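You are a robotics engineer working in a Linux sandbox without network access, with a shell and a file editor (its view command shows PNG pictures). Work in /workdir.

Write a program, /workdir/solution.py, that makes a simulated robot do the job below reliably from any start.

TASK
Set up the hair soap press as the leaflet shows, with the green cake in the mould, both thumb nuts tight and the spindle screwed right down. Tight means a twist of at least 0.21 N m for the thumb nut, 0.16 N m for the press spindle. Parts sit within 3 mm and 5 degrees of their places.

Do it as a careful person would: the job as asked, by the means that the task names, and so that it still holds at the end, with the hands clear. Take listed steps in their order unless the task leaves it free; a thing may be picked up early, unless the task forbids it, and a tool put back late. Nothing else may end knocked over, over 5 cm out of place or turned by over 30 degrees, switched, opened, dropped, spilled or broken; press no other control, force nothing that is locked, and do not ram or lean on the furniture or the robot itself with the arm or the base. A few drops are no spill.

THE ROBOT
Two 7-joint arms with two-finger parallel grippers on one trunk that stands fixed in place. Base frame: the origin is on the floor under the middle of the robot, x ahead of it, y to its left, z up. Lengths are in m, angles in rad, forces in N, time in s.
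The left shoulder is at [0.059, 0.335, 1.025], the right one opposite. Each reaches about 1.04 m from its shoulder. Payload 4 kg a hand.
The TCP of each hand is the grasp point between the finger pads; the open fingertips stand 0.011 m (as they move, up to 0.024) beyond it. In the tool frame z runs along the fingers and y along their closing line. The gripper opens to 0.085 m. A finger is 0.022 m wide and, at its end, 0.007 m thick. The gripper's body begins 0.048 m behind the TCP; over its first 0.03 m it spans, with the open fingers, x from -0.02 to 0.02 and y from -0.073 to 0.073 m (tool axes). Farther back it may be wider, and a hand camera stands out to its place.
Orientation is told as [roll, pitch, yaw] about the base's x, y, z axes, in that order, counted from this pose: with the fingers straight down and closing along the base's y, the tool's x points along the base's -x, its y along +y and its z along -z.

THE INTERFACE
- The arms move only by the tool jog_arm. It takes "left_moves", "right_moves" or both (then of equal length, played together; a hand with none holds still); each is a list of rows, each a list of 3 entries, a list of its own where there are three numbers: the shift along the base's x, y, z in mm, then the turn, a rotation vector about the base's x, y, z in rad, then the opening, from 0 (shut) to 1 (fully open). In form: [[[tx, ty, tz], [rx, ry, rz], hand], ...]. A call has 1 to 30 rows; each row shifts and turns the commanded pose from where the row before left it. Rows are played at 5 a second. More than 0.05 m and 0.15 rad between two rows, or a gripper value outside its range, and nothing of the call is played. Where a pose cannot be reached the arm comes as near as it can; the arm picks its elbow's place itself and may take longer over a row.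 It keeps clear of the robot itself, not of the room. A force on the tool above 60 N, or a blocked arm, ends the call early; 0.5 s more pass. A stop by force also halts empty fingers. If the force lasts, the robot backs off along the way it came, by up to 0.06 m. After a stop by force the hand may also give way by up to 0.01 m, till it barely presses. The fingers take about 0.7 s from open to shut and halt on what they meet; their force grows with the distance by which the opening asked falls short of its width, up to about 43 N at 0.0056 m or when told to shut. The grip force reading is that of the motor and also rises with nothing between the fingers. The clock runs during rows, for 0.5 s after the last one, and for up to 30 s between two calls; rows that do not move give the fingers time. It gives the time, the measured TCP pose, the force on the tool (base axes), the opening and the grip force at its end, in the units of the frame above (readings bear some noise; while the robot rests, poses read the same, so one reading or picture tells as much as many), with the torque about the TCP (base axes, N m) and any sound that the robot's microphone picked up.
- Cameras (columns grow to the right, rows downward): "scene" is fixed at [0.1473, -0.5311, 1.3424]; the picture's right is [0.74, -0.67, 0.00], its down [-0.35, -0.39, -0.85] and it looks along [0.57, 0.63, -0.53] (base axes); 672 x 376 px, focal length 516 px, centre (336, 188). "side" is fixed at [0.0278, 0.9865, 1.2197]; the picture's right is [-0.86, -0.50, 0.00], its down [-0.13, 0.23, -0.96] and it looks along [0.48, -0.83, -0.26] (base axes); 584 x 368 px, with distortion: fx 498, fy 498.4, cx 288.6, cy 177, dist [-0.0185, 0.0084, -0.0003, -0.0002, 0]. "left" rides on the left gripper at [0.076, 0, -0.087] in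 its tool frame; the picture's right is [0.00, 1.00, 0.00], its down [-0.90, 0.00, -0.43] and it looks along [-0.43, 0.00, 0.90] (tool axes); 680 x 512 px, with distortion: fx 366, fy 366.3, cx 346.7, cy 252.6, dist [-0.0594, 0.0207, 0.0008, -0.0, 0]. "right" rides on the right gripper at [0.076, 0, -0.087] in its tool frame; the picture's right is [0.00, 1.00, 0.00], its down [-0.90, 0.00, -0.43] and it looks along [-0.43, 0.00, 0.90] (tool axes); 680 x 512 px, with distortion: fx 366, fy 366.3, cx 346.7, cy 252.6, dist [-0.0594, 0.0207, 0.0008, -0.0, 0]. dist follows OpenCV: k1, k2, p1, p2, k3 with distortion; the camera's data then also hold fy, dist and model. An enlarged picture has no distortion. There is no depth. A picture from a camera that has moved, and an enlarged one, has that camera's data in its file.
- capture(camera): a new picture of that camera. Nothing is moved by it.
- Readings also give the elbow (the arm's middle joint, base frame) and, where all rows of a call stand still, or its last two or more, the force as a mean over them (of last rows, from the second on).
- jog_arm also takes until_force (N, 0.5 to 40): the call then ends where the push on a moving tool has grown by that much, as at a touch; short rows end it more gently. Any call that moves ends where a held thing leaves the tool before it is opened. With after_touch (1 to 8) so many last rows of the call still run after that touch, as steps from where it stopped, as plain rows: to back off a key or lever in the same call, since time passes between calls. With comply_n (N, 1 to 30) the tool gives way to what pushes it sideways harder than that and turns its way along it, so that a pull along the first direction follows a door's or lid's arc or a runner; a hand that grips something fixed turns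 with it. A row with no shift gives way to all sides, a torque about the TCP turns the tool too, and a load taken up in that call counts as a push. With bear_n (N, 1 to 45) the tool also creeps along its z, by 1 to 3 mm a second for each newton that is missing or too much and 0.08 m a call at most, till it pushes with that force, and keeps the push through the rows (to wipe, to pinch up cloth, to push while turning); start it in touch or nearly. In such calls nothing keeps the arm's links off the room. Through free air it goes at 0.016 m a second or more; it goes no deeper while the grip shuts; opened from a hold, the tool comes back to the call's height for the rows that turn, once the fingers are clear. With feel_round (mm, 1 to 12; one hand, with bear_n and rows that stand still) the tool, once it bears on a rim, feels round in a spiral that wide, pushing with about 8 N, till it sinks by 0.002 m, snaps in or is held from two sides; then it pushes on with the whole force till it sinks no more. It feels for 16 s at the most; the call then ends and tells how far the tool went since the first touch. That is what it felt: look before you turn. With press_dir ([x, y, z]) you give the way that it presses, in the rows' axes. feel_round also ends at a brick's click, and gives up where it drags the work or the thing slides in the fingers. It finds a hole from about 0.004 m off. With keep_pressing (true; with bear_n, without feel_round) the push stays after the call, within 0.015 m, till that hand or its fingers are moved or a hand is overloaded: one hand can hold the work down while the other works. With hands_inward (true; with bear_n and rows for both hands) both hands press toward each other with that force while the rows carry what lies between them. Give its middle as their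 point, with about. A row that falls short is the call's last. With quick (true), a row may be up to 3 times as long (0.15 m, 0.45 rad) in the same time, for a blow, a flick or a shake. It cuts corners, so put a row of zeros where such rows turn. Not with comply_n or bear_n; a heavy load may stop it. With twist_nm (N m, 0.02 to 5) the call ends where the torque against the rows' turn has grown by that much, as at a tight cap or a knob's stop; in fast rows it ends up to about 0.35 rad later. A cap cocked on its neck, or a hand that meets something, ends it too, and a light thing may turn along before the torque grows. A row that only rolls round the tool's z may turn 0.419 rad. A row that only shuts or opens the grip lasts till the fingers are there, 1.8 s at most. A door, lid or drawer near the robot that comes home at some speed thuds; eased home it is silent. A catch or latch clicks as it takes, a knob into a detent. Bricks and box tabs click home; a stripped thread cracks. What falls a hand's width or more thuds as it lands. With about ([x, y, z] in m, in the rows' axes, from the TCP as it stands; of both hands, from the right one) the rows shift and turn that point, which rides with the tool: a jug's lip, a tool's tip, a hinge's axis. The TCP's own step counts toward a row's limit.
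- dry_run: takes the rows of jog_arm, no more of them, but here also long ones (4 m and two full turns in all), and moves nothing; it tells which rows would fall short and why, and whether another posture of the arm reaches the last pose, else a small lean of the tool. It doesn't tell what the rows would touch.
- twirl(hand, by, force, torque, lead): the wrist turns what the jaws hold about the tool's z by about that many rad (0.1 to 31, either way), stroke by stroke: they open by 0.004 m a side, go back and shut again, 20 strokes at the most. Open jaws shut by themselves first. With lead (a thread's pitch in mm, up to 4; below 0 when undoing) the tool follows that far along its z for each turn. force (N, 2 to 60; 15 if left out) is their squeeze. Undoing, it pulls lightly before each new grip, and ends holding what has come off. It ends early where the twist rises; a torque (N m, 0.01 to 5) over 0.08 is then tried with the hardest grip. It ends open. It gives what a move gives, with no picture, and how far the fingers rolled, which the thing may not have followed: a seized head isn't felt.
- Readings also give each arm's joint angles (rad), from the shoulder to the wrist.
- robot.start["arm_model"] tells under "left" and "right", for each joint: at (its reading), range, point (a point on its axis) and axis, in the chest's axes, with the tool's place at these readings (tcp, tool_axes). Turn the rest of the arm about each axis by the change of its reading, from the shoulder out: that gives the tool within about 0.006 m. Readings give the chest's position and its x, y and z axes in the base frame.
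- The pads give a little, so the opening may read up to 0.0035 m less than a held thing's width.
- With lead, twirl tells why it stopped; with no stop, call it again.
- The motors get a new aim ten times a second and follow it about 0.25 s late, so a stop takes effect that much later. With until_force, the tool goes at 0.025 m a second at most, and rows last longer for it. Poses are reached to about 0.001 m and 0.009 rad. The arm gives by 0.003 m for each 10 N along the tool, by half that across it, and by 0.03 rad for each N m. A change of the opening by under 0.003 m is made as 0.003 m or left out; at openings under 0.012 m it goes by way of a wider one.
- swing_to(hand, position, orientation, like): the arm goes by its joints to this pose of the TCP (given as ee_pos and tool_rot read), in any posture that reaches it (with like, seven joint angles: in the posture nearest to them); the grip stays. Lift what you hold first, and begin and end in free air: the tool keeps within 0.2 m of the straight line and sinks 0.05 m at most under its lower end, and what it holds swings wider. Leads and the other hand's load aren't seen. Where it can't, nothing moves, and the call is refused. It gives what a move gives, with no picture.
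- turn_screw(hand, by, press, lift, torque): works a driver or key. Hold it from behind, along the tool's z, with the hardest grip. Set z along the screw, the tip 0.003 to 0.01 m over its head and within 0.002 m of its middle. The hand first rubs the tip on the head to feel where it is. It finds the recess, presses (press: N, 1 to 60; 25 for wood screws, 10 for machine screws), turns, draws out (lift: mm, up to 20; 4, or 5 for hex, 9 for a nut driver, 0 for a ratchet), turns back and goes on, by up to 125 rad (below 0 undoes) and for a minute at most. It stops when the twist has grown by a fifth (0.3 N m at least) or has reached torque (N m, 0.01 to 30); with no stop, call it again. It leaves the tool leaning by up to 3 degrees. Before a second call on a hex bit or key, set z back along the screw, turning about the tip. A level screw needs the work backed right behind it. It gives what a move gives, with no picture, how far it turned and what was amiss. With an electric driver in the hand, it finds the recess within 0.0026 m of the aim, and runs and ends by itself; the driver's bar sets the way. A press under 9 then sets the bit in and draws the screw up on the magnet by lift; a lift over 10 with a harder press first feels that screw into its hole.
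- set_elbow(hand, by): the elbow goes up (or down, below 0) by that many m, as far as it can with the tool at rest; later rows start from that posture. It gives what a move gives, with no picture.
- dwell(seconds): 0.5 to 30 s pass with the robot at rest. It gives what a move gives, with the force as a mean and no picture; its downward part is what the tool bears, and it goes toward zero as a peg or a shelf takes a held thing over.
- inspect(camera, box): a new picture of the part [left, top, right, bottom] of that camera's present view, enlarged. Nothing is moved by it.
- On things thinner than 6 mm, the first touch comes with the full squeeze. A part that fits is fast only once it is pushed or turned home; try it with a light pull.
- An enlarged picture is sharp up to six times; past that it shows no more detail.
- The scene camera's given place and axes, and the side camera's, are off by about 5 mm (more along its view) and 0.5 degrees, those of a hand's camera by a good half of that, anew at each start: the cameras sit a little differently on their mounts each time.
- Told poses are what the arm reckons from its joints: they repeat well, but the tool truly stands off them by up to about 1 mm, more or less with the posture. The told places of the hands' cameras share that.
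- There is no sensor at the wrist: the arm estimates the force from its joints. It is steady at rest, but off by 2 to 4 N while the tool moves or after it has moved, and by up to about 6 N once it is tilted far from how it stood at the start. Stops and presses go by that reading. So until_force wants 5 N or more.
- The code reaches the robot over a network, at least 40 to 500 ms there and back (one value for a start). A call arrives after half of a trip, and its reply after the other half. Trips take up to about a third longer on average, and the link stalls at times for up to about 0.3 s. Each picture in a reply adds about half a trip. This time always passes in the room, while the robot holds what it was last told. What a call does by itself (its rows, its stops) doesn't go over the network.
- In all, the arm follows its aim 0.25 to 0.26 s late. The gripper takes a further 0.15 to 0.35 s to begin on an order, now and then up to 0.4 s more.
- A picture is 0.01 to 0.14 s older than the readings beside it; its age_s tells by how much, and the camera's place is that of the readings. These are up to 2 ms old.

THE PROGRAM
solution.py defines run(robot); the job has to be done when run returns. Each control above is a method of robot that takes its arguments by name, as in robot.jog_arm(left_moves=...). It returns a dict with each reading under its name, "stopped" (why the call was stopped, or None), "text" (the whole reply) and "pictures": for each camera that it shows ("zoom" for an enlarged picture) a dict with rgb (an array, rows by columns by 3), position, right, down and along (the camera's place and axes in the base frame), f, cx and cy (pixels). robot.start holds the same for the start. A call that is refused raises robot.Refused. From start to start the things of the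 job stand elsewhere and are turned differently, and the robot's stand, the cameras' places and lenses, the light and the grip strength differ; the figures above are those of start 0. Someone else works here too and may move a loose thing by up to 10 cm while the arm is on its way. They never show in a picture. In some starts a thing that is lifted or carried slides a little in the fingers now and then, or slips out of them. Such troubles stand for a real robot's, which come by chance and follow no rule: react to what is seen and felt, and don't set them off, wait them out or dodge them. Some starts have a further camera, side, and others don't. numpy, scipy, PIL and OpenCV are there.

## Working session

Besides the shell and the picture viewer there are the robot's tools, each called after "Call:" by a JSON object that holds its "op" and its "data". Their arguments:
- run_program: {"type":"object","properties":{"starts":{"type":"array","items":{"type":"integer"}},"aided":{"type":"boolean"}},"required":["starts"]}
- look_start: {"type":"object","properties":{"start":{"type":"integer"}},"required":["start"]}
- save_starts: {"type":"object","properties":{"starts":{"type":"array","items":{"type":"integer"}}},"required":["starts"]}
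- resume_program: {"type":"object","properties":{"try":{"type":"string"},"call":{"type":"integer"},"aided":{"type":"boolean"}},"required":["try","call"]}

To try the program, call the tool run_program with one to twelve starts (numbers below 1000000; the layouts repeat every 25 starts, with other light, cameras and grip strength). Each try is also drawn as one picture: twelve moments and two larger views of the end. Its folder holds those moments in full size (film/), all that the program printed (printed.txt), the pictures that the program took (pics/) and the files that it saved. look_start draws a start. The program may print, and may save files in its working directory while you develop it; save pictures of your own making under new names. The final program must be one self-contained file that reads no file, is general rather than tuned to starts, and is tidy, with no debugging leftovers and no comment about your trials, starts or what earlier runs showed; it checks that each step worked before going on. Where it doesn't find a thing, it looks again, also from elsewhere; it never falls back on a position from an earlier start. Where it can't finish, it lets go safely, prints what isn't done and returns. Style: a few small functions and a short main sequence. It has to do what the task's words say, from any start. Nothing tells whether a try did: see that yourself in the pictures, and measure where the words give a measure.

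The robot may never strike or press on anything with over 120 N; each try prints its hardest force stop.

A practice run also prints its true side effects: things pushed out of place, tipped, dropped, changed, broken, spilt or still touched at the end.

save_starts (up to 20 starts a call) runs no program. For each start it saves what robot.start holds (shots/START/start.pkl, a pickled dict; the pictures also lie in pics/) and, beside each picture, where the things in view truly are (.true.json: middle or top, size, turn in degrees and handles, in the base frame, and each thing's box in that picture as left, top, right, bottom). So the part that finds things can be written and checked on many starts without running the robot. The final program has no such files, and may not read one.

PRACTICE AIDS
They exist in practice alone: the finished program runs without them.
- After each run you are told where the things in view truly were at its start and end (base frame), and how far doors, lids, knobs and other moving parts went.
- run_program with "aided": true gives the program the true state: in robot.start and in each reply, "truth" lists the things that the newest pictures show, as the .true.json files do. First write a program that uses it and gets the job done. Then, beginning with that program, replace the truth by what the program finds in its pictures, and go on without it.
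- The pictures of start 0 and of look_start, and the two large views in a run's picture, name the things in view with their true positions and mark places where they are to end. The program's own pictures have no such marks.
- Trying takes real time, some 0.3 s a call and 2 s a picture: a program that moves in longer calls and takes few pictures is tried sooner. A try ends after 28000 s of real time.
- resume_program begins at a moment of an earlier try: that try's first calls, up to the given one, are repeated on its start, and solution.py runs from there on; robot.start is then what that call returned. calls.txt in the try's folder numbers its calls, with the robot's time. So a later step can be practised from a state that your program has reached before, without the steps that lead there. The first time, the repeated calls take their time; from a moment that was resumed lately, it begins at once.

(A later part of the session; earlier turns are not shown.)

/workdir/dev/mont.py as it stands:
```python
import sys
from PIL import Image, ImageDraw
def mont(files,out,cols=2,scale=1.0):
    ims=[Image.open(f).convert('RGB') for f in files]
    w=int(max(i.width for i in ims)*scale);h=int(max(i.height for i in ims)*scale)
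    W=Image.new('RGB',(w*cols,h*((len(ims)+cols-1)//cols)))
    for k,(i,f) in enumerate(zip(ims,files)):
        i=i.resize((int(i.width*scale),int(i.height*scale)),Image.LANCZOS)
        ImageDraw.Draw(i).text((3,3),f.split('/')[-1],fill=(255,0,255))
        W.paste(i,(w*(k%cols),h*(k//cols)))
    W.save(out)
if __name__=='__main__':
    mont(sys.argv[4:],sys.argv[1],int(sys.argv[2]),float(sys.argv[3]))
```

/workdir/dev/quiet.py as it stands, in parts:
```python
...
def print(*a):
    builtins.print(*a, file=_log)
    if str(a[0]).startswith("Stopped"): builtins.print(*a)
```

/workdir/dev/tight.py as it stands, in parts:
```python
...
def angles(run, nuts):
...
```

Call:
{"op": "run_program", "data": {"starts": [96,97,98,99,100,101,102,103,104,105], "aided": false}}

```text
start 96: the program ran to its end; ended at 1988 s after 747 calls; force stops 0; side effects: none; picture: runs/069_start96/film.png
truly, at the start (base frame, m): press base middle [0.713, 0.08, 0.808], turned -90.0 degrees; flower die middle [0.677, 0.341, 0.761], turned -173.0 degrees; mould ring middle [0.718, 0.235, 0.776], turned -90.0 degrees; soap cake middle [0.594, 0.329, 0.765], turned -131.0 degrees; press piston middle [0.554, 0.245, 0.77], turned -53.0 degrees; press bridge middle [0.595, 0.09, 0.761], turned 73.0 degrees; thumb nut middle [0.518, -0.087, 0.761], turned -177.0 degrees; thumb nut middle [0.592, -0.134, 0.761], turned -13.0 degrees; press spindle middle [0.672, -0.193, 0.76], turned -131.0 degrees; shampoo bar middle [0.638, -0.24, 0.755], turned -94.0 degrees
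truly, at the end (base frame, m): press base middle [0.714, 0.079, 0.808], turned -90.0 degrees; flower die middle [0.714, 0.079, 0.772], turned 147.0 degrees; mould ring middle [0.714, 0.079, 0.793], turned -144.0 degrees; soap cake middle [0.713, 0.079, 0.792], turned -155.0 degrees; press piston middle [0.713, 0.079, 0.819], turned -67.0 degrees; press bridge middle [0.714, 0.08, 0.846], turned 90.0 degrees; thumb nut middle [0.715, 0.149, 0.86], turned 179.0 degrees; thumb nut middle [0.714, 0.009, 0.86], turned -33.0 degrees; press spindle middle [0.714, 0.08, 0.862], turned -12.0 degrees; green mailer front wall middle [0.57, -0.55, 0.746], turned to 0.0 degrees (shut 90.0, open 0.0); green mailer left front ear middle [0.572, -0.43, 0.746], turned to -0.0 degrees (shut 90.0, open 0.0); green mailer middle [0.658, -0.55, 0.746], turned -90.0 degrees; green mailer left outer wall middle [0.658, -0.42, 0.746], turned to -0.0 degrees (shut 90.0, open 0.0); green mailer right front ear middle [0.572, -0.67, 0.746], turned to -0.0 degrees (shut 90.0, open 0.0); green mailer left wall top middle [0.658, -0.385, 0.746], turned to 0.0 degrees (shut 90.0, open 0.0); green mailer left inner wall middle [0.658, -0.351, 0.746], turned to 0.0 degrees (shut 90.0, open 0.0)
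truly, parts that move: green mailer left inner wall turns from 90 (shut) to 0 (open) degrees: 0 at the start, 0 to 0 on the way, 0 at the end; green mailer left front ear turns from 90 (shut) to 0 (open) degrees: -0 at the start, -0 to -0 on the way, -0 at the end; green mailer left wall top turns from 90 (shut) to 0 (open) degrees: 0 at the start, 0 to 0 on the way, 0 at the end; green mailer left outer wall turns from 90 (shut) to 0 (open) degrees: -0 at the start, -0 to -0 on the way, -0 at the end; green mailer front wall turns from 90 (shut) to 0 (open) degrees: 0 at the start, 0 to 0 on the way, 0 at the end; green mailer right front ear turns from 90 (shut) to 0 (open) degrees: -0 at the start, -0 to -0 on the way, -0 at the end; green mailer left back ear turns from 90 (shut) to 0 (open) degrees: 0 at the start, 0 to 0 on the way, 0 at the end
Trouble: the mould ring has been moved.
Trouble: the mould ring is not on the press.

start 97: the program ran to its end; ended at 2030 s after 800 calls; force stops 0; side effects: none; picture: runs/069_start97/film.png
truly, at the start (base frame, m): press base middle [0.717, 0.079, 0.808], turned -85.0 degrees; flower die middle [0.565, 0.243, 0.763], turned 21.0 degrees; mould ring middle [0.71, 0.234, 0.776], turned -85.0 degrees; soap cake middle [0.639, 0.338, 0.761], turned -56.0 degrees; press piston middle [0.768, 0.344, 0.768], turned -148.0 degrees; press bridge middle [0.593, 0.069, 0.761], turned -85.0 degrees; thumb nut middle [0.661, -0.047, 0.761], turned 86.0 degrees; thumb nut middle [0.612, -0.128, 0.761], turned -3.0 degrees; press spindle middle [0.83, -0.077, 0.775], turned 24.0 degrees; shampoo bar middle [0.638, -0.24, 0.755], turned -94.0 degrees; green mailer left inner wall middle [0.658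, -0.351, 0.746], turned to 0.0 degrees (shut 90.0, open 0.0); green mailer left front ear middle [0.572, -0.43, 0.746], turned to -0.0 degrees (shut 90.0, open 0.0); parts stand middle [0.752, -0.099, 0.766], turned -85.0 degrees
truly, at the end (base frame, m): press base middle [0.718, 0.079, 0.808], turned -86.0 degrees; flower die middle [0.718, 0.078, 0.772], turned -19.0 degrees; mould ring middle [0.719, 0.079, 0.793], turned -111.0 degrees; soap cake middle [0.718, 0.08, 0.792], turned -88.0 degrees; press piston middle [0.719, 0.078, 0.819], turned -172.0 degrees; press bridge middle [0.718, 0.079, 0.846], turned -86.0 degrees; thumb nut middle [0.713, 0.149, 0.86], turned 19.0 degrees; thumb nut middle [0.723, 0.009, 0.86], turned -21.0 degrees; press spindle middle [0.718, 0.079, 0.862], turned -74.0 degrees; green mailer front wall middle [0.57, -0.55, 0.746], turned to 0.0 degrees (shut 90.0, open 0.0); green mailer left front ear middle [0.572, -0.43, 0.746], turned to -0.0 degrees (shut 90.0, open 0.0); green mailer middle [0.658, -0.55, 0.746], turned -90.0 degrees; green mailer left outer wall middle [0.658, -0.42, 0.746], turned to -0.0 degrees (shut 90.0, open 0.0); green mailer right front ear middle [0.572, -0.67, 0.746], turned to -0.0 degrees (shut 90.0, open 0.0); green mailer left wall top middle [0.658, -0.385, 0.746], turned to 0.0 degrees (shut 90.0, open 0.0); green mailer left inner wall middle [0.658, -0.351, 0.746], turned to 0.0 degrees (shut 90.0, open 0.0)
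truly, parts that move: green mailer left inner wall turns from 90 (shut) to 0 (open) degrees: 0 at the start, 0 to 0 on the way, 0 at the end; green mailer left front ear turns from 90 (shut) to 0 (open) degrees: -0 at the start, -0 to -0 on the way, -0 at the end; green mailer left wall top turns from 90 (shut) to 0 (open) degrees: 0 at the start, 0 to 0 on the way, 0 at the end; green mailer left outer wall turns from 90 (shut) to 0 (open) degrees: -0 at the start, -0 to -0 on the way, -0 at the end; green mailer front wall turns from 90 (shut) to 0 (open) degrees: 0 at the start, 0 to 0 on the way, 0 at the end; green mailer right front ear turns from 90 (shut) to 0 (open) degrees: -0 at the start, -0 to -0 on the way, -0 at the end
Trouble: the flower die has been moved.
Trouble: the flower die is not on the press.

start 98: the program ran to its end; ended at 2118 s after 852 calls; force stops 0; side effects: none; picture: runs/069_start98/film.png
truly, at the start (base frame, m): press base middle [0.717, 0.084, 0.808], turned -91.0 degrees; flower die middle [0.599, 0.236, 0.763], turned -91.0 degrees; mould ring middle [0.724, 0.239, 0.776], turned -91.0 degrees; soap cake middle [0.597, 0.315, 0.765], turned -74.0 degrees; press piston middle [0.803, 0.261, 0.77], turned 69.0 degrees; press bridge middle [0.592, 0.086, 0.761], turned -91.0 degrees; thumb nut middle [0.581, -0.068, 0.761], turned -2.0 degrees; thumb nut middle [0.564, -0.172, 0.756], turned 74.0 degrees; press spindle middle [0.753, -0.206, 0.76], turned -126.0 degrees; shampoo bar middle [0.638, -0.24, 0.755], turned -94.0 degrees; parts stand middle [0.734, -0.096, 0.766], turned -91.0 degrees; green mailer left inner wall middle [0.658, -0.351, 0.746], turned to 0.0 degrees (shut 90.0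, open 0.0); hair oil carton middle [0.758, -0.239, 0.756], turned -88.0 degrees; work board middle [0.782, 0.083, 0.749], turned -91.0 degrees
truly, at the end (base frame, m): press base middle [0.718, 0.083, 0.808], turned -91.0 degrees; flower die middle [0.718, 0.082, 0.772], turned -124.0 degrees; mould ring middle [0.718, 0.082, 0.793], turned -124.0 degrees; soap cake middle [0.718, 0.083, 0.792], turned -106.0 degrees; press piston middle [0.719, 0.082, 0.819], turned 55.0 degrees; press bridge middle [0.718, 0.083, 0.846], turned -91.0 degrees; thumb nut middle [0.72, 0.153, 0.86], turned -12.0 degrees; thumb nut middle [0.716, 0.013, 0.86], turned -1.0 degrees; press spindle middle [0.718, 0.083, 0.862], turned -11.0 degrees; green mailer front wall middle [0.57, -0.55, 0.746], turned to 0.0 degrees (shut 90.0, open 0.0); green mailer left front ear middle [0.572, -0.43, 0.746], turned to -0.0 degrees (shut 90.0, open 0.0); green mailer middle [0.658, -0.55, 0.746], turned -90.0 degrees; green mailer left outer wall middle [0.658, -0.42, 0.746], turned to -0.0 degrees (shut 90.0, open 0.0); green mailer right front ear middle [0.572, -0.67, 0.746], turned to -0.0 degrees (shut 90.0, open 0.0); green mailer left wall top middle [0.658, -0.385, 0.746], turned to 0.0 degrees (shut 90.0, open 0.0); green mailer left inner wall middle [0.658, -0.351, 0.746], turned to 0.0 degrees (shut 90.0, open 0.0)
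truly, parts that move: green mailer left inner wall turns from 90 (shut) to 0 (open) degrees: 0 at the start, 0 to 0 on the way, 0 at the end; green mailer left front ear turns from 90 (shut) to 0 (open) degrees: -0 at the start, -0 to -0 on the way, -0 at the end; green mailer left wall top turns from 90 (shut) to 0 (open) degrees: 0 at the start, 0 to 0 on the way, 0 at the end; green mailer left outer wall turns from 90 (shut) to 0 (open) degrees: -0 at the start, -0 to -0 on the way, -0 at the end; green mailer front wall turns from 90 (shut) to 0 (open) degrees: 0 at the start, 0 to 0 on the way, 0 at the end; green mailer right front ear turns from 90 (shut) to 0 (open) degrees: -0 at the start, -0 to -0 on the way, -0 at the end; green mailer left back ear turns from 90 (shut) to 0 (open) degrees: 0 at the start, 0 to 0 on the way, 0 at the end
Trouble: the left arm was stopped on its way.
Trouble: the thumb nut is not on the press.

start 99: the program ran to its end; ended at 1856 s after 752 calls; force stops 0; side effects: none; picture: runs/069_start99/film.png
truly, at the start (base frame, m): press base middle [0.713, 0.03, 0.808], turned -90.0 degrees; flower die middle [0.531, 0.221, 0.763], turned 176.0 degrees; mould ring middle [0.669, 0.187, 0.776], turned -59.0 degrees; soap cake middle [0.612, 0.295, 0.761], turned -103.0 degrees; press piston middle [0.746, 0.271, 0.77], turned -158.0 degrees; press bridge middle [0.587, 0.063, 0.761], turned 82.0 degrees; thumb nut middle [0.648, -0.122, 0.761], turned 2.0 degrees; thumb nut middle [0.529, -0.147, 0.761], turned 23.0 degrees; press spindle middle [0.675, -0.219, 0.766], turned 94.0 degrees; shampoo bar middle [0.638, -0.29, 0.755], turned -94.0 degrees; work board middle [0.778, 0.03, 0.749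], turned -90.0 degrees
truly, at the end (base frame, m): press base middle [0.713, 0.03, 0.808], turned -90.0 degrees; flower die middle [0.714, 0.029, 0.772], turned 151.0 degrees; mould ring middle [0.714, 0.029, 0.793], turned -84.0 degrees; soap cake middle [0.713, 0.031, 0.792], turned -120.0 degrees; press piston middle [0.714, 0.029, 0.819], turned -168.0 degrees; press bridge middle [0.713, 0.029, 0.846], turned 90.0 degrees; thumb nut middle [0.714, 0.1, 0.86], turned -9.0 degrees; thumb nut middle [0.713, -0.04, 0.86], turned -2.0 degrees; press spindle middle [0.713, 0.029, 0.862], turned -153.0 degrees; green mailer left front ear middle [0.572, -0.48, 0.746], turned to -0.0 degrees (shut 90.0, open 0.0); green mailer front wall middle [0.57, -0.6, 0.746], turned to 0.0 degrees (shut 90.0, open 0.0); green mailer left outer wall middle [0.658, -0.47, 0.746], turned to -0.0 degrees (shut 90.0, open 0.0); green mailer left wall top middle [0.658, -0.435, 0.746], turned to 0.0 degrees (shut 90.0, open 0.0); green mailer left inner wall middle [0.658, -0.401, 0.746], turned to 0.0 degrees (shut 90.0, open 0.0); green mailer middle [0.658, -0.6, 0.746], turned -90.0 degrees; green mailer left back ear middle [0.745, -0.48, 0.746], turned to 0.0 degrees (shut 90.0, open 0.0)
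truly, parts that move: green mailer left inner wall turns from 90 (shut) to 0 (open) degrees: 0 at the start, 0 to 0 on the way, 0 at the end; green mailer left front ear turns from 90 (shut) to 0 (open) degrees: -0 at the start, -0 to -0 on the way, -0 at the end; green mailer left wall top turns from 90 (shut) to 0 (open) degrees: 0 at the start, 0 to 0 on the way, 0 at the end; green mailer left outer wall turns from 90 (shut) to 0 (open) degrees: -0 at the start, -0 to -0 on the way, -0 at the end; green mailer front wall turns from 90 (shut) to 0 (open) degrees: 0 at the start, 0 to 0 on the way, 0 at the end; green mailer left back ear turns from 90 (shut) to 0 (open) degrees: 0 at the start, 0 to 0 on the way, 0 at the end
Trouble: the press spindle is not where it was.
Trouble: the press spindle is not on the press.

start 100: the program ran to its end; ended at 1976 s after 816 calls; force stops 0; side effects: none; picture: runs/069_start100/film.png
truly, at the start (base frame, m): press base middle [0.714, -0.005, 0.808], turned -88.0 degrees; flower die middle [0.552, 0.172, 0.763], turned 88.0 degrees; mould ring middle [0.719, 0.179, 0.776], turned -90.0 degrees; soap cake middle [0.52, 0.066, 0.765], turned -153.0 degrees; press piston middle [0.729, 0.267, 0.77], turned -54.0 degrees; press bridge middle [0.588, 0.024, 0.761], turned -90.0 degrees; thumb nut middle [0.585, -0.125, 0.761], turned -5.0 degrees; thumb nut middle [0.591, -0.186, 0.761], turned 134.0 degrees; press spindle middle [0.717, -0.242, 0.766], turned -162.0 degrees; shampoo bar middle [0.638, -0.29, 0.755], turned -94.0 degrees; parts stand middle [0.732, -0.156, 0.766], turned -90.0 degrees
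truly, at the end (base frame, m): press base middle [0.715, -0.006, 0.808], turned -88.0 degrees; flower die middle [0.716, -0.006, 0.772], turned 83.0 degrees; mould ring middle [0.716, -0.006, 0.793], turned -116.0 degrees; soap cake middle [0.715, -0.006, 0.792], turned -179.0 degrees; press piston middle [0.715, -0.006, 0.819], turned -78.0 degrees; press bridge middle [0.714, -0.007, 0.846], turned -88.0 degrees; thumb nut middle [0.712, 0.064, 0.86], turned -11.0 degrees; thumb nut middle [0.717, -0.076, 0.86], turned 111.0 degrees; press spindle middle [0.714, -0.007, 0.862], turned 122.0 degrees; green mailer left front ear middle [0.572, -0.48, 0.746], turned to -0.0 degrees (shut 90.0, open 0.0); green mailer front wall middle [0.57, -0.6, 0.746], turned to 0.0 degrees (shut 90.0, open 0.0); green mailer left outer wall middle [0.658, -0.47, 0.746], turned to -0.0 degrees (shut 90.0, open 0.0); green mailer left wall top middle [0.658, -0.435, 0.746], turned to 0.0 degrees (shut 90.0, open 0.0); green mailer left inner wall middle [0.658, -0.401, 0.746], turned to 0.0 degrees (shut 90.0, open 0.0); green mailer middle [0.658, -0.6, 0.746], turned -90.0 degrees; green mailer right front ear middle [0.572, -0.72, 0.746], turned to -0.0 degrees (shut 90.0, open 0.0)
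truly, parts that move: green mailer left inner wall turns from 90 (shut) to 0 (open) degrees: 0 at the start, 0 to 0 on the way, 0 at the end; green mailer left front ear turns from 90 (shut) to 0 (open) degrees: -0 at the start, -0 to -0 on the way, -0 at the end; green mailer left wall top turns from 90 (shut) to 0 (open) degrees: 0 at the start, 0 to 0 on the way, 0 at the end; green mailer left outer wall turns from 90 (shut) to 0 (open) degrees: -0 at the start, -0 to -0 on the way, -0 at the end; green mailer front wall turns from 90 (shut) to 0 (open) degrees: 0 at the start, 0 to 0 on the way, 0 at the end; green mailer right front ear turns from 90 (shut) to 0 (open) degrees: -0 at the start, -0 to -0 on the way, -0 at the end; green mailer left back ear turns from 90 (shut) to 0 (open) degrees: 0 at the start, 0 to 0 on the way, 0 at the end
Trouble: the left arm was stopped on its way.
Trouble: the press bridge is not on the press.
Trouble: the right arm was stopped on its way.
Trouble: the press spindle is not on the press.
Trouble: the press spindle is not on the press.

start 101: the program ran to its end; ended at 2549 s after 1064 calls; force stops 0; side effects: none; picture: runs/069_start101/film.png
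truly, at the start (base frame, m): press base middle [0.714, -0.028, 0.808], turned -86.0 degrees; flower die middle [0.711, 0.232, 0.761], turned -114.0 degrees; mould ring middle [0.709, 0.127, 0.776], turned -86.0 degrees; soap cake middle [0.616, 0.121, 0.765], turned 166.0 degrees; press piston middle [0.554, 0.222, 0.767], turned 16.0 degrees; press bridge middle [0.59, -0.037, 0.761], turned -86.0 degrees; thumb nut middle [0.542, -0.108, 0.761], turned -41.0 degrees; thumb nut middle [0.573, -0.219, 0.761], turned -169.0 degrees; press spindle middle [0.692, -0.183, 0.769], turned 76.0 degrees; shampoo bar middle [0.638, -0.34, 0.755], turned -94.0 degrees; parts stand middle [0.746, -0.207, 0.766], turned -86.0 degrees; hair oil carton middle [0.758, -0.335, 0.756], turned -94.0 degrees; green mailer left inner wall middle [0.658, -0.451, 0.746], turned to 0.0 degrees (shut 90.0, open 0.0); green mailer left wall top middle [0.658, -0.485, 0.746], turned to 0.0 degrees (shut 90.0, open 0.0); green mailer left front ear middle [0.572, -0.53, 0.746], turned to -0.0 degrees (shut 90.0, open 0.0); work board middle [0.779, -0.024, 0.749], turned -86.0 degrees
truly, at the end (base frame, m): press base middle [0.715, -0.028, 0.808], turned -87.0 degrees; flower die middle [0.716, -0.029, 0.772], turned 160.0 degrees; mould ring middle [0.717, -0.028, 0.793], turned -116.0 degrees; soap cake middle [0.716, -0.028, 0.792], turned 151.0 degrees; press piston middle [0.717, -0.029, 0.819], turned 4.0 degrees; press bridge middle [0.716, -0.029, 0.846], turned -87.0 degrees; thumb nut middle [0.711, 0.041, 0.86], turned -53.0 degrees; thumb nut middle [0.719, -0.098, 0.86], turned 171.0 degrees; press spindle middle [0.716, -0.029, 0.862], turned -167.0 degrees; green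 mailer left front ear middle [0.572, -0.53, 0.746], turned to -0.0 degrees (shut 90.0, open 0.0); green mailer left wall top middle [0.658, -0.485, 0.746], turned to 0.0 degrees (shut 90.0, open 0.0); green mailer left outer wall middle [0.658, -0.52, 0.746], turned to -0.0 degrees (shut 90.0, open 0.0); green mailer left inner wall middle [0.658, -0.451, 0.746], turned to 0.0 degrees (shut 90.0, open 0.0); green mailer front wall middle [0.571, -0.65, 0.746], turned to 0.0 degrees (shut 90.0, open 0.0); shampoo bar middle [0.638, -0.34, 0.755], turned -94.0 degrees; green mailer middle [0.658, -0.65, 0.746], turned -90.0 degrees
truly, parts that move: green mailer left inner wall turns from 90 (shut) to 0 (open) degrees: 0 at the start, 0 to 0 on the way, 0 at the end; green mailer left wall top turns from 90 (shut) to 0 (open) degrees: 0 at the start, 0 to 0 on the way, 0 at the end; green mailer left front ear turns from 90 (shut) to 0 (open) degrees: -0 at the start, -0 to -0 on the way, -0 at the end; green mailer left outer wall turns from 90 (shut) to 0 (open) degrees: -0 at the start, -0 to -0 on the way, -0 at the end; green mailer front wall turns from 90 (shut) to 0 (open) degrees: 0 at the start, 0 to 0 on the way, 0 at the end
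Trouble: the left arm was stopped on its way.
Trouble: the right arm was stopped on its way.
Trouble: the flower die is not on the press.
Trouble: no grip reaches both the flower die and its place.
Trouble: the flower die is not on the press.
Trouble: no grip reaches both the flower die and its place.
Trouble: the flower die is not on the press.
Trouble: no grip reaches both the flower die and its place.
Trouble: the flower die is not on the press.
Trouble: no grip reaches both the flower die and its place.
Trouble: the flower die is not on the press.
Trouble: the flower die is not on the press.
Trouble: the flower die is not on the press.

start 102: the program ran to its end; ended at 1942 s after 859 calls; force stops 0; side effects: none; picture: runs/069_start102/film.png
truly, at the start (base frame, m): press base middle [0.74, 0.011, 0.808], turned 78.0 degrees; flower die middle [0.567, 0.19, 0.763], turned 110.0 degrees; mould ring middle [0.549, 0.076, 0.776], turned -141.0 degrees; soap cake middle [0.649, 0.276, 0.765], turned 101.0 degrees; press piston middle [0.724, 0.179, 0.77], turned -68.0 degrees; press bridge middle [0.624, 0.03, 0.761], turned 85.0 degrees; thumb nut middle [0.575, -0.095, 0.761], turned -161.0 degrees; thumb nut middle [0.556, -0.171, 0.761], turned -5.0 degrees; press spindle middle [0.677, -0.194, 0.775], turned -175.0 degrees; shampoo bar middle [0.638, -0.29, 0.755], turned -94.0 degrees; parts stand middle [0.739, -0.145, 0.766], turned -92.0 degrees; hair oil carton middle [0.758, -0.285, 0.756], turned -94.0 degrees; green mailer left inner wall middle [0.658, -0.401, 0.746], turned to 0.0 degrees (shut 90.0, open 0.0); green mailer left wall top middle [0.658, -0.435, 0.746], turned to 0.0 degrees (shut 90.0, open 0.0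); green mailer left front ear middle [0.572, -0.48, 0.746], turned to -0.0 degrees (shut 90.0, open 0.0); green mailer left outer wall middle [0.658, -0.47, 0.746], turned to -0.0 degrees (shut 90.0, open 0.0)
truly, at the end (base frame, m): press base middle [0.741, 0.011, 0.808], turned 77.0 degrees; flower die middle [0.741, 0.012, 0.772], turned 47.0 degrees; mould ring middle [0.742, 0.012, 0.793], turned -144.0 degrees; soap cake middle [0.741, 0.012, 0.792], turned 85.0 degrees; press piston middle [0.742, 0.012, 0.819], turned -78.0 degrees; press bridge middle [0.742, 0.01, 0.846], turned 77.0 degrees; thumb nut middle [0.757, 0.079, 0.86], turned -172.0 degrees; thumb nut middle [0.725, -0.058, 0.86], turned -24.0 degrees; press spindle middle [0.742, 0.01, 0.862], turned 157.0 degrees; green mailer left front ear middle [0.572, -0.48, 0.746], turned to -0.0 degrees (shut 90.0, open 0.0); green mailer front wall middle [0.57, -0.6, 0.746], turned to 0.0 degrees (shut 90.0, open 0.0); green mailer left outer wall middle [0.658, -0.47, 0.746], turned to -0.0 degrees (shut 90.0, open 0.0); green mailer left wall top middle [0.658, -0.435, 0.746], turned to 0.0 degrees (shut 90.0, open 0.0); green mailer left inner wall middle [0.658, -0.401, 0.746], turned to 0.0 degrees (shut 90.0, open 0.0); green mailer middle [0.658, -0.6, 0.746], turned -90.0 degrees; green mailer left back ear middle [0.745, -0.48, 0.746], turned to 0.0 degrees (shut 90.0, open 0.0)
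truly, parts that move: green mailer left inner wall turns from 90 (shut) to 0 (open) degrees: 0 at the start, 0 to 0 on the way, 0 at the end; green mailer left wall top turns from 90 (shut) to 0 (open) degrees: 0 at the start, 0 to 0 on the way, 0 at the end; green mailer left front ear turns from 90 (shut) to 0 (open) degrees: -0 at the start, -0 to -0 on the way, -0 at the end; green mailer left outer wall turns from 90 (shut) to 0 (open) degrees: -0 at the start, -0 to -0 on the way, -0 at the end; green mailer front wall turns from 90 (shut) to 0 (open) degrees: 0 at the start, 0 to 0 on the way, 0 at the end; green mailer left back ear turns from 90 (shut) to 0 (open) degrees: 0 at the start, 0 to 0 on the way, 0 at the end
Trouble: the flower die has been moved.
Trouble: the flower die is not on the press.

start 103: the program ran to its end; ended at 1915 s after 808 calls; force stops 0; side effects: none; picture: runs/069_start103/film.png
truly, at the start (base frame, m): press base middle [0.706, 0.02, 0.808], turned -91.0 degrees; flower die middle [0.565, 0.211, 0.763], turned 158.0 degrees; mould ring middle [0.713, 0.175, 0.776], turned -91.0 degrees; soap cake middle [0.647, 0.216, 0.765], turned -2.0 degrees; press piston middle [0.751, 0.276, 0.769], turned -109.0 degrees; press bridge middle [0.548, 0.016, 0.761], turned -85.0 degrees; thumb nut middle [0.539, -0.137, 0.761], turned 124.0 degrees; thumb nut middle [0.657, -0.187, 0.761], turned 72.0 degrees; press spindle middle [0.747, -0.258, 0.759], turned -75.0 degrees; shampoo bar middle [0.638, -0.29, 0.755], turned -94.0 degrees; parts stand middle [0.724, -0.16, 0.766], turned -91.0 degrees
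truly, at the end (base frame, m): press base middle [0.707, 0.02, 0.808], turned -91.0 degrees; flower die middle [0.707, 0.02, 0.772], turned 131.0 degrees; mould ring middle [0.707, 0.02, 0.793], turned -117.0 degrees; soap cake middle [0.708, 0.019, 0.792], turned 0.0 degrees; press piston middle [0.708, 0.02, 0.819], turned -119.0 degrees; press bridge middle [0.707, 0.02, 0.846], turned -91.0 degrees; thumb nut middle [0.708, 0.09, 0.86], turned 120.0 degrees; thumb nut middle [0.706, -0.05, 0.86], turned 54.0 degrees; press spindle middle [0.707, 0.02, 0.862], turned 48.0 degrees; green mailer left front ear middle [0.572, -0.48, 0.746], turned to -0.0 degrees (shut 90.0, open 0.0); green mailer front wall middle [0.57, -0.6, 0.746], turned to 0.0 degrees (shut 90.0, open 0.0); green mailer left outer wall middle [0.658, -0.47, 0.746], turned to -0.0 degrees (shut 90.0, open 0.0); green mailer left wall top middle [0.658, -0.435, 0.746], turned to 0.0 degrees (shut 90.0, open 0.0); green mailer left inner wall middle [0.658, -0.401, 0.746], turned to 0.0 degrees (shut 90.0, open 0.0); green mailer middle [0.658, -0.6, 0.746], turned -90.0 degrees; green mailer left back ear middle [0.745, -0.48, 0.746], turned to 0.0 degrees (shut 90.0, open 0.0)
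truly, parts that move: green mailer left inner wall turns from 90 (shut) to 0 (open) degrees: 0 at the start, 0 to 0 on the way, 0 at the end; green mailer left front ear turns from 90 (shut) to 0 (open) degrees: -0 at the start, -0 to -0 on the way, -0 at the end; green mailer left wall top turns from 90 (shut) to 0 (open) degrees: 0 at the start, 0 to 0 on the way, 0 at the end; green mailer left outer wall turns from 90 (shut) to 0 (open) degrees: -0 at the start, -0 to -0 on the way, -0 at the end; green mailer front wall turns from 90 (shut) to 0 (open) degrees: 0 at the start, 0 to 0 on the way, 0 at the end; green mailer left back ear turns from 90 (shut) to 0 (open) degrees: 0 at the start, 0 to 0 on the way, 0 at the end
Trouble: the soap cake has been moved.
Trouble: the soap cake is not on the press.

start 104: the program ran to its end; ended at 1451 s after 638 calls; force stops 0; side effects: none; picture: runs/069_start104/film.png
truly, at the start (base frame, m): press base middle [0.718, 0.137, 0.808], turned -89.0 degrees; flower die middle [0.543, 0.358, 0.763], turned 19.0 degrees; mould ring middle [0.72, 0.292, 0.776], turned -89.0 degrees; soap cake middle [0.654, 0.391, 0.764], turned -166.0 degrees; press piston middle [0.743, 0.399, 0.767], turned -88.0 degrees; press bridge middle [0.593, 0.134, 0.761], turned -89.0 degrees; thumb nut middle [0.606, -0.005, 0.761], turned -52.0 degrees; thumb nut middle [0.667, -0.053, 0.761], turned -148.0 degrees; press spindle middle [0.737, -0.11, 0.775], turned -22.0 degrees; shampoo bar middle [0.638, -0.19, 0.755], turned -94.0 degrees; parts stand middle [0.742, -0.043, 0.766], turned -89.0 degrees; green mailer left inner wall middle [0.658, -0.301, 0.746], turned to 0.0 degrees (shut 90.0,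 open 0.0)
truly, at the end (base frame, m): press base middle [0.718, 0.137, 0.808], turned -89.0 degrees; flower die middle [0.72, 0.137, 0.772], turned -22.0 degrees; mould ring middle [0.72, 0.136, 0.793], turned -124.0 degrees; soap cake middle [0.718, 0.136, 0.792], turned 170.0 degrees; press piston middle [0.719, 0.136, 0.819], turned -110.0 degrees; press bridge middle [0.718, 0.137, 0.846], turned -89.0 degrees; thumb nut middle [0.717, 0.207, 0.86], turned -48.0 degrees; thumb nut middle [0.72, 0.067, 0.86], turned -167.0 degrees; press spindle middle [0.718, 0.137, 0.862], turned -105.0 degrees; green mailer front wall middle [0.57, -0.5, 0.746], turned to 0.0 degrees (shut 90.0, open 0.0); green mailer left front ear middle [0.571, -0.38, 0.746], turned to -0.0 degrees (shut 90.0, open 0.0); green mailer right front ear middle [0.572, -0.62, 0.746], turned to -0.0 degrees (shut 90.0, open 0.0); green mailer middle [0.658, -0.5, 0.746], turned -90.0 degrees; green mailer left outer wall middle [0.658, -0.37, 0.746], turned to -0.0 degrees (shut 90.0, open 0.0); green mailer right outer wall middle [0.658, -0.63, 0.746], turned to -0.0 degrees (shut 90.0, open 0.0); green mailer left wall top middle [0.658, -0.335, 0.746], turned to 0.0 degrees (shut 90.0, open 0.0)
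truly, parts that move: green mailer left inner wall turns from 90 (shut) to 0 (open) degrees: 0 at the start, 0 to 0 on the way, 0 at the end; green mailer left front ear turns from 90 (shut) to 0 (open) degrees: -0 at the start, -0 to -0 on the way, -0 at the end; green mailer left wall top turns from 90 (shut) to 0 (open) degrees: 0 at the start, 0 to 0 on the way, 0 at the end; green mailer left outer wall turns from 90 (shut) to 0 (open) degrees: -0 at the start, -0 to -0 on the way, -0 at the end; green mailer front wall turns from 90 (shut) to 0 (open) degrees: 0 at the start, 0 to 0 on the way, 0 at the end; green mailer right front ear turns from 90 (shut) to 0 (open) degrees: -0 at the start, -0 to -0 on the way, -0 at the end; green mailer right outer wall turns from 90 (shut) to 0 (open) degrees: -0 at the start, -0 to -0 on the way, -0 at the end; green mailer left back ear turns from 90 (shut) to 0 (open) degrees: 0 at the start, 0 to 0 on the way, 0 at the end

start 105: the program ran to its end; ended at 1927 s after 687 calls; force stops 0; side effects: none; picture: runs/069_start105/film.png
truly, at the start (base frame, m): press base middle [0.707, 0.088, 0.808], turned -88.0 degrees; flower die middle [0.567, 0.228, 0.763], turned -5.0 degrees; mould ring middle [0.706, 0.243, 0.776], turned -88.0 degrees; soap cake middle [0.558, 0.299, 0.765], turned -176.0 degrees; press piston middle [0.762, 0.348, 0.768], turned 39.0 degrees; press bridge middle [0.529, 0.033, 0.761], turned -96.0 degrees; thumb nut middle [0.667, -0.094, 0.761], turned 55.0 degrees; thumb nut middle [0.63, -0.153, 0.761], turned -20.0 degrees; press spindle middle [0.754, -0.161, 0.775], turned -46.0 degrees; shampoo bar middle [0.638, -0.24, 0.755], turned -94.0 degrees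; parts stand middle [0.734, -0.091, 0.766], turned -88.0 degrees; green mailer left inner wall middle [0.658, -0.351, 0.746], turned to 0.0 degrees (shut 90.0, open 0.0); hair oil carton middle [0.758, -0.235, 0.756], turned -94.0 degrees; green mailer left wall top middle [0.658, -0.385, 0.746], turned to 0.0 degrees (shut 90.0, open 0.0); green mailer left front ear middle [0.571, -0.43, 0.746], turned to -0.0 degrees (shut 90.0, open 0.0); green mailer left outer wall middle [0.658, -0.42, 0.746], turned to -0.0 degrees (shut 90.0, open 0.0)
truly, at the end (base frame, m): press base middle [0.707, 0.088, 0.808], turned -88.0 degrees; flower die middle [0.707, 0.087, 0.772], turned -33.0 degrees; mould ring middle [0.706, 0.086, 0.793], turned -118.0 degrees; soap cake middle [0.706, 0.088, 0.792], turned 172.0 degrees; press piston middle [0.707, 0.086, 0.819], turned 21.0 degrees; press bridge middle [0.708, 0.088, 0.846], turned -88.0 degrees; thumb nut middle [0.704, 0.158, 0.86], turned 39.0 degrees; thumb nut middle [0.709, 0.018, 0.86], turned -33.0 degrees; press spindle middle [0.708, 0.088, 0.862], turned -128.0 degrees; green mailer front wall middle [0.57, -0.55, 0.746], turned to 0.0 degrees (shut 90.0, open 0.0); green mailer left front ear middle [0.571, -0.43, 0.746], turned to -0.0 degrees (shut 90.0, open 0.0); green mailer middle [0.658, -0.55, 0.746], turned -90.0 degrees; green mailer left outer wall middle [0.658, -0.42, 0.746], turned to -0.0 degrees (shut 90.0, open 0.0); green mailer right front ear middle [0.571, -0.67, 0.746], turned to -0.0 degrees (shut 90.0, open 0.0); green mailer left wall top middle [0.658, -0.385, 0.746], turned to 0.0 degrees (shut 90.0, open 0.0); green mailer left inner wall middle [0.658, -0.351, 0.746], turned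 to 0.0 degrees (shut 90.0, open 0.0)
truly, parts that move: green mailer left inner wall turns from 90 (shut) to 0 (open) degrees: 0 at the start, 0 to 0 on the way, 0 at the end; green mailer left wall top turns from 90 (shut) to 0 (open) degrees: 0 at the start, 0 to 0 on the way, 0 at the end; green mailer left front ear turns from 90 (shut) to 0 (open) degrees: -0 at the start, -0 to -0 on the way, -0 at the end; green mailer left outer wall turns from 90 (shut) to 0 (open) degrees: -0 at the start, -0 to -0 on the way, -0 at the end; green mailer front wall turns from 90 (shut) to 0 (open) degrees: 0 at the start, 0 to 0 on the way, 0 at the end; green mailer right front ear turns from 90 (shut) to 0 (open) degrees: -0 at the start, -0 to -0 on the way, -0 at the end; green mailer left back ear turns from 90 (shut) to 0 (open) degrees: 0 at the start, 0 to 0 on the way, 0 at the end
```

```bash
cd /workdir; cmp solution.py dev/final_v6.py && echo same; cat dev/tight.py | head -40; ls runs/069_start101 runs/069_start101/film | head -40; for s in 98 100 101; do cat runs/069_start$s/printed.txt | head -5; done
```

```text
same
"""nut angle past its seat in unaided runs: (true end yaw - true start yaw - the hand's turn while carrying)"""
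import json, glob, sys, numpy as np
from numpy.linalg import norm
def cams(run):
    for f in sorted(glob.glob(f'/workdir/runs/{run}/pics/*_zoom.json')):
        j = json.load(open(f)); yield np.array(j['position']), np.array([j['right'], j['down'], j['along']]).T, j
def sees(c, p, far, px=70):
    q = c[1].T @ (np.array(p) - c[0]); j = c[2]
    return 0 < q[2] < far and norm(np.array([j['cx'], j['cy']]) + j['f'] * q[:2] / q[2] - (340, 256)) < px
def angles(run, nuts):
    C, out = list(cams(run)), []
    for (x0, y0, a0), (x1, y1, a1) in nuts:
        take = [i for i, c in enumerate(C) if sees(c, (x0, y0, 0.761), 0.18)]
        put = [i for i, c in enumerate(C) if sees(c, (x1, y1, 0.862), 0.21) and take and i > take[-1]]
        if not put: out.append(None); continue
        R = C[put[0]][1] @ C[take[-1]][1].T
        out.append(round((-(a1 - a0 - np.degrees(np.arctan2(R[1, 0], R[0, 0]))) + 180) % 360 - 180))
    return out
RUNS = {
60: [((.643,-.23,69),(.721,-.016,49)), ((.553,-.311,-113),(.77,-.147,-129))],
61: [((.594,-.095,-65),(.735,.114,-68)), ((.677,-.175,-32),(.73,-.026,-46))],
62: [((.616,-.223,-136),(.668,-.079,-148)), ((.561,-.241,138),(.804,-.114,108))],
63: [((.565,.008,153),(.736,.205,145)), ((.617,-.052,113),(.732,.065,94))],
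64: [((.548,-.17,-76),(.716,-.006,-92)), ((.538,-.267,108),(.72,-.146,90))],
65: [((.549,-.166,13),(.722,.035,16)), ((.585,-.234,-144),(.733,-.104,-158))],
66: [((.535,-.183,31),(.715,-.012,16)), ((.531,-.296,123),(.711,-.152,110))],
67: [((.547,-.055,-173),(.732,.087,174)), ((.561,-.133,2),(.732,-.053,-25))],
68: [((.628,-.11,-90),(.713,.1,-98)), ((.562,-.128,-28),(.713,-.04,-54))],
69: [((.629,-.161,121),(.725,-.021,96)), ((.547,-.259,100),(.728,-.161,83))],
70: [((.563,-.003,9),(.659,.147,-3)), ((.647,-.082,-11),(.773,.066,-33))],
71: [((.518,-.087,-177),(.714,.15,178)), ((.592,-.134,-13),(.712,.01,-29))]}
if __name__ == '__main__':
    for s, nuts in RUNS.items(): print(s, angles('056_start%d' % s, nuts))
runs/069_start101:
calls.txt
film
film.png
pics
printed.txt
solution.py

runs/069_start101/film:
00_0s.png
01_70s.png
02_127s.png
03_219s.png
04_353s.png
05_594s.png
06_856s.png
07_1317s.png
08_1550s.png
09_1815s.png
10_2239s.png
11_2549s.png
Trouble: the left arm was stopped on its way.
Trouble: the thumb nut is not on the press.
Trouble: the left arm was stopped on its way.
Trouble: the press bridge is not on the press.
Trouble: the right arm was stopped on its way.
Trouble: the press spindle is not on the press.
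Trouble: the press spindle is not on the press.
Trouble: the left arm was stopped on its way.
Trouble: the right arm was stopped on its way.
Trouble: the flower die is not on the press.
Trouble: no grip reaches both the flower die and its place.
Trouble: the flower die is not on the press.
```

View /workdir/runs/069_start101/film.png

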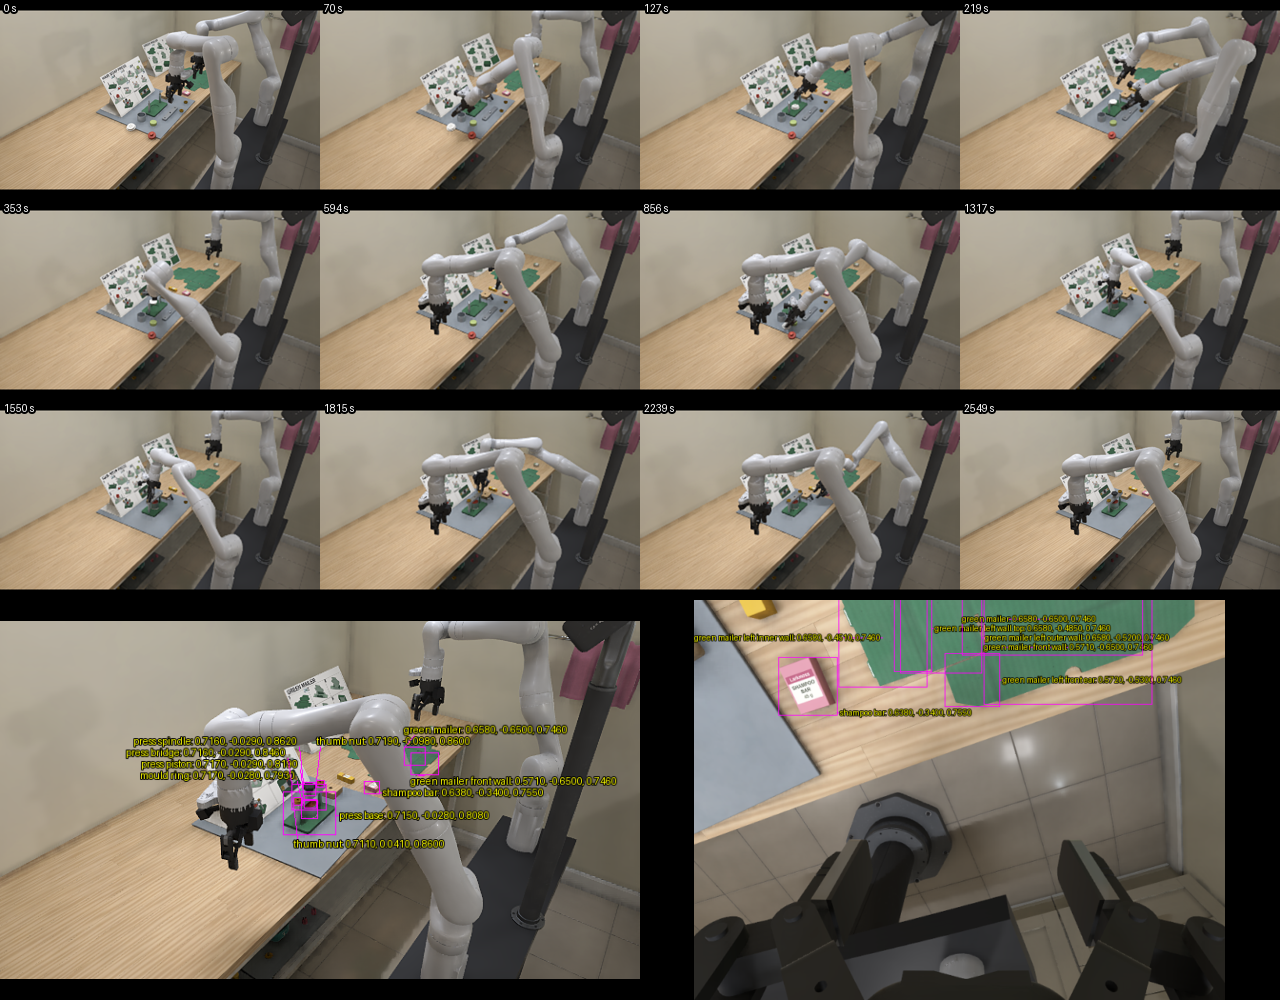

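```bash
cd /workdir; cat > dev/tight69.py <<'EOF'
from tight import angles
R = {96: [((.518,-.087,-177),(.715,.149,179)), ((.592,-.134,-13),(.714,.009,-33))],
97: [((.661,-.047,86),(.713,.149,19)), ((.612,-.128,-3),(.723,.009,-21))],
98: [((.581,-.068,-2),(.72,.153,-12))],
99: [((.648,-.122,2),(.714,.1,-9)), ((.529,-.147,23),(.713,-.04,-2))],
100: [((.585,-.125,-5),(.712,.064,-11)), ((.591,-.186,134),(.717,-.076,111))],
101: [((.542,-.108,-41),(.711,.041,-53)), ((.573,-.219,-169),(.719,-.098,171))],
102: [((.575,-.095,-161),(.757,.079,-172)), ((.556,-.171,-5),(.725,-.058,-24))],
103: [((.539,-.137,124),(.708,.09,120)), ((.657,-.187,72),(.706,-.05,54))],
104: [((.606,-.005,-52),(.717,.207,-48)), ((.667,-.053,-148),(.72,.067,-167))],
105: [((.667,-.094,55),(.704,.158,39)), ((.63,-.153,-20),(.709,.018,-33))]}
for s, n in R.items(): print(s, angles('069_start%d' % s, n))
EOF
cd dev; timeout 60 python3 tight69.py; cd ..; p=runs/069_start101/pics; f=($(ls $p/*_zoom.png)); python3 dev/mont.py /tmp/m101.png 6 0.3 ${f[@]:12:18} ${f[@]:66:18}
```

```text
96 [27, 26]
97 [29, 28]
98 [None]
99 [27, 26]
100 [28, 26]
101 [33, 33]
102 [29, 26]
103 [29, 27]
104 [30, 28]
105 [22, 30]
```

View /tmp/m101.png

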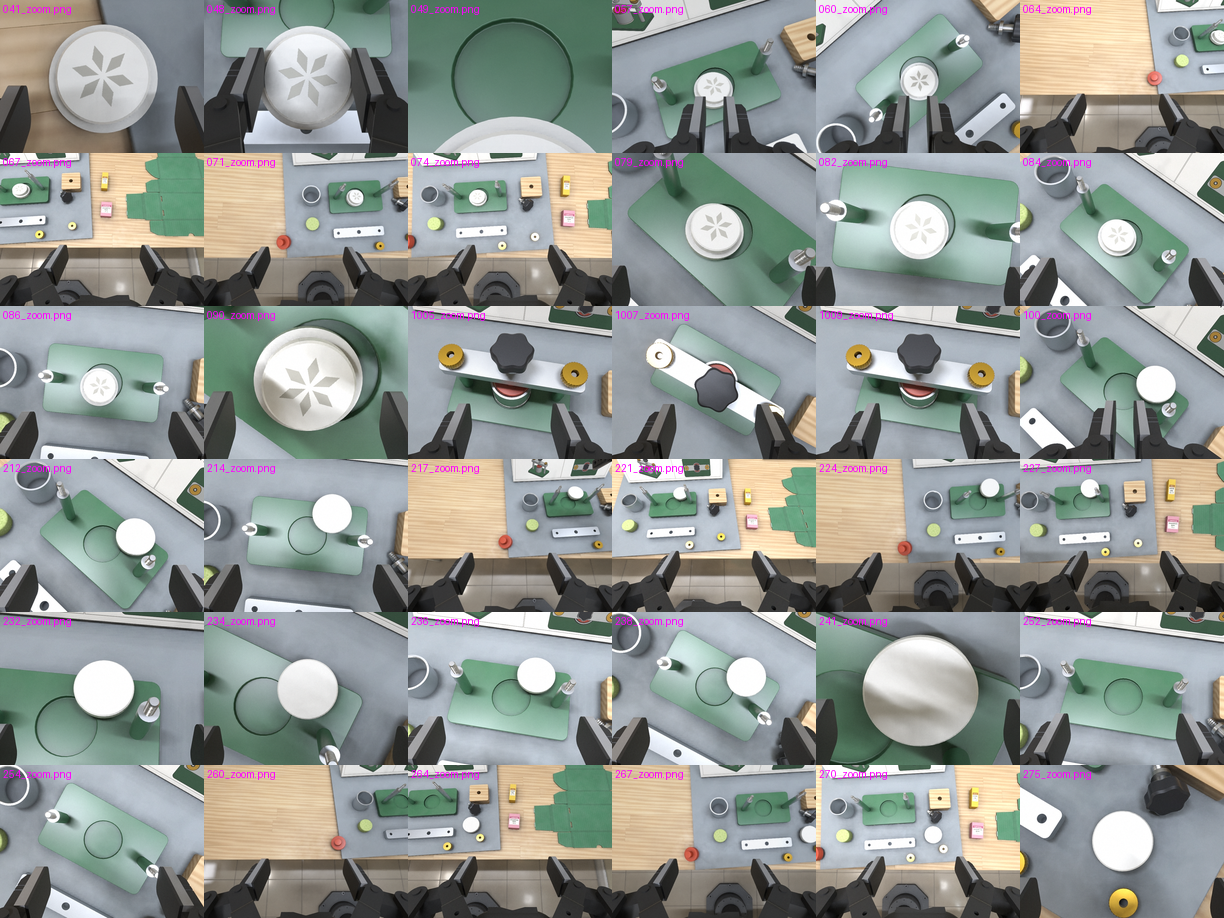

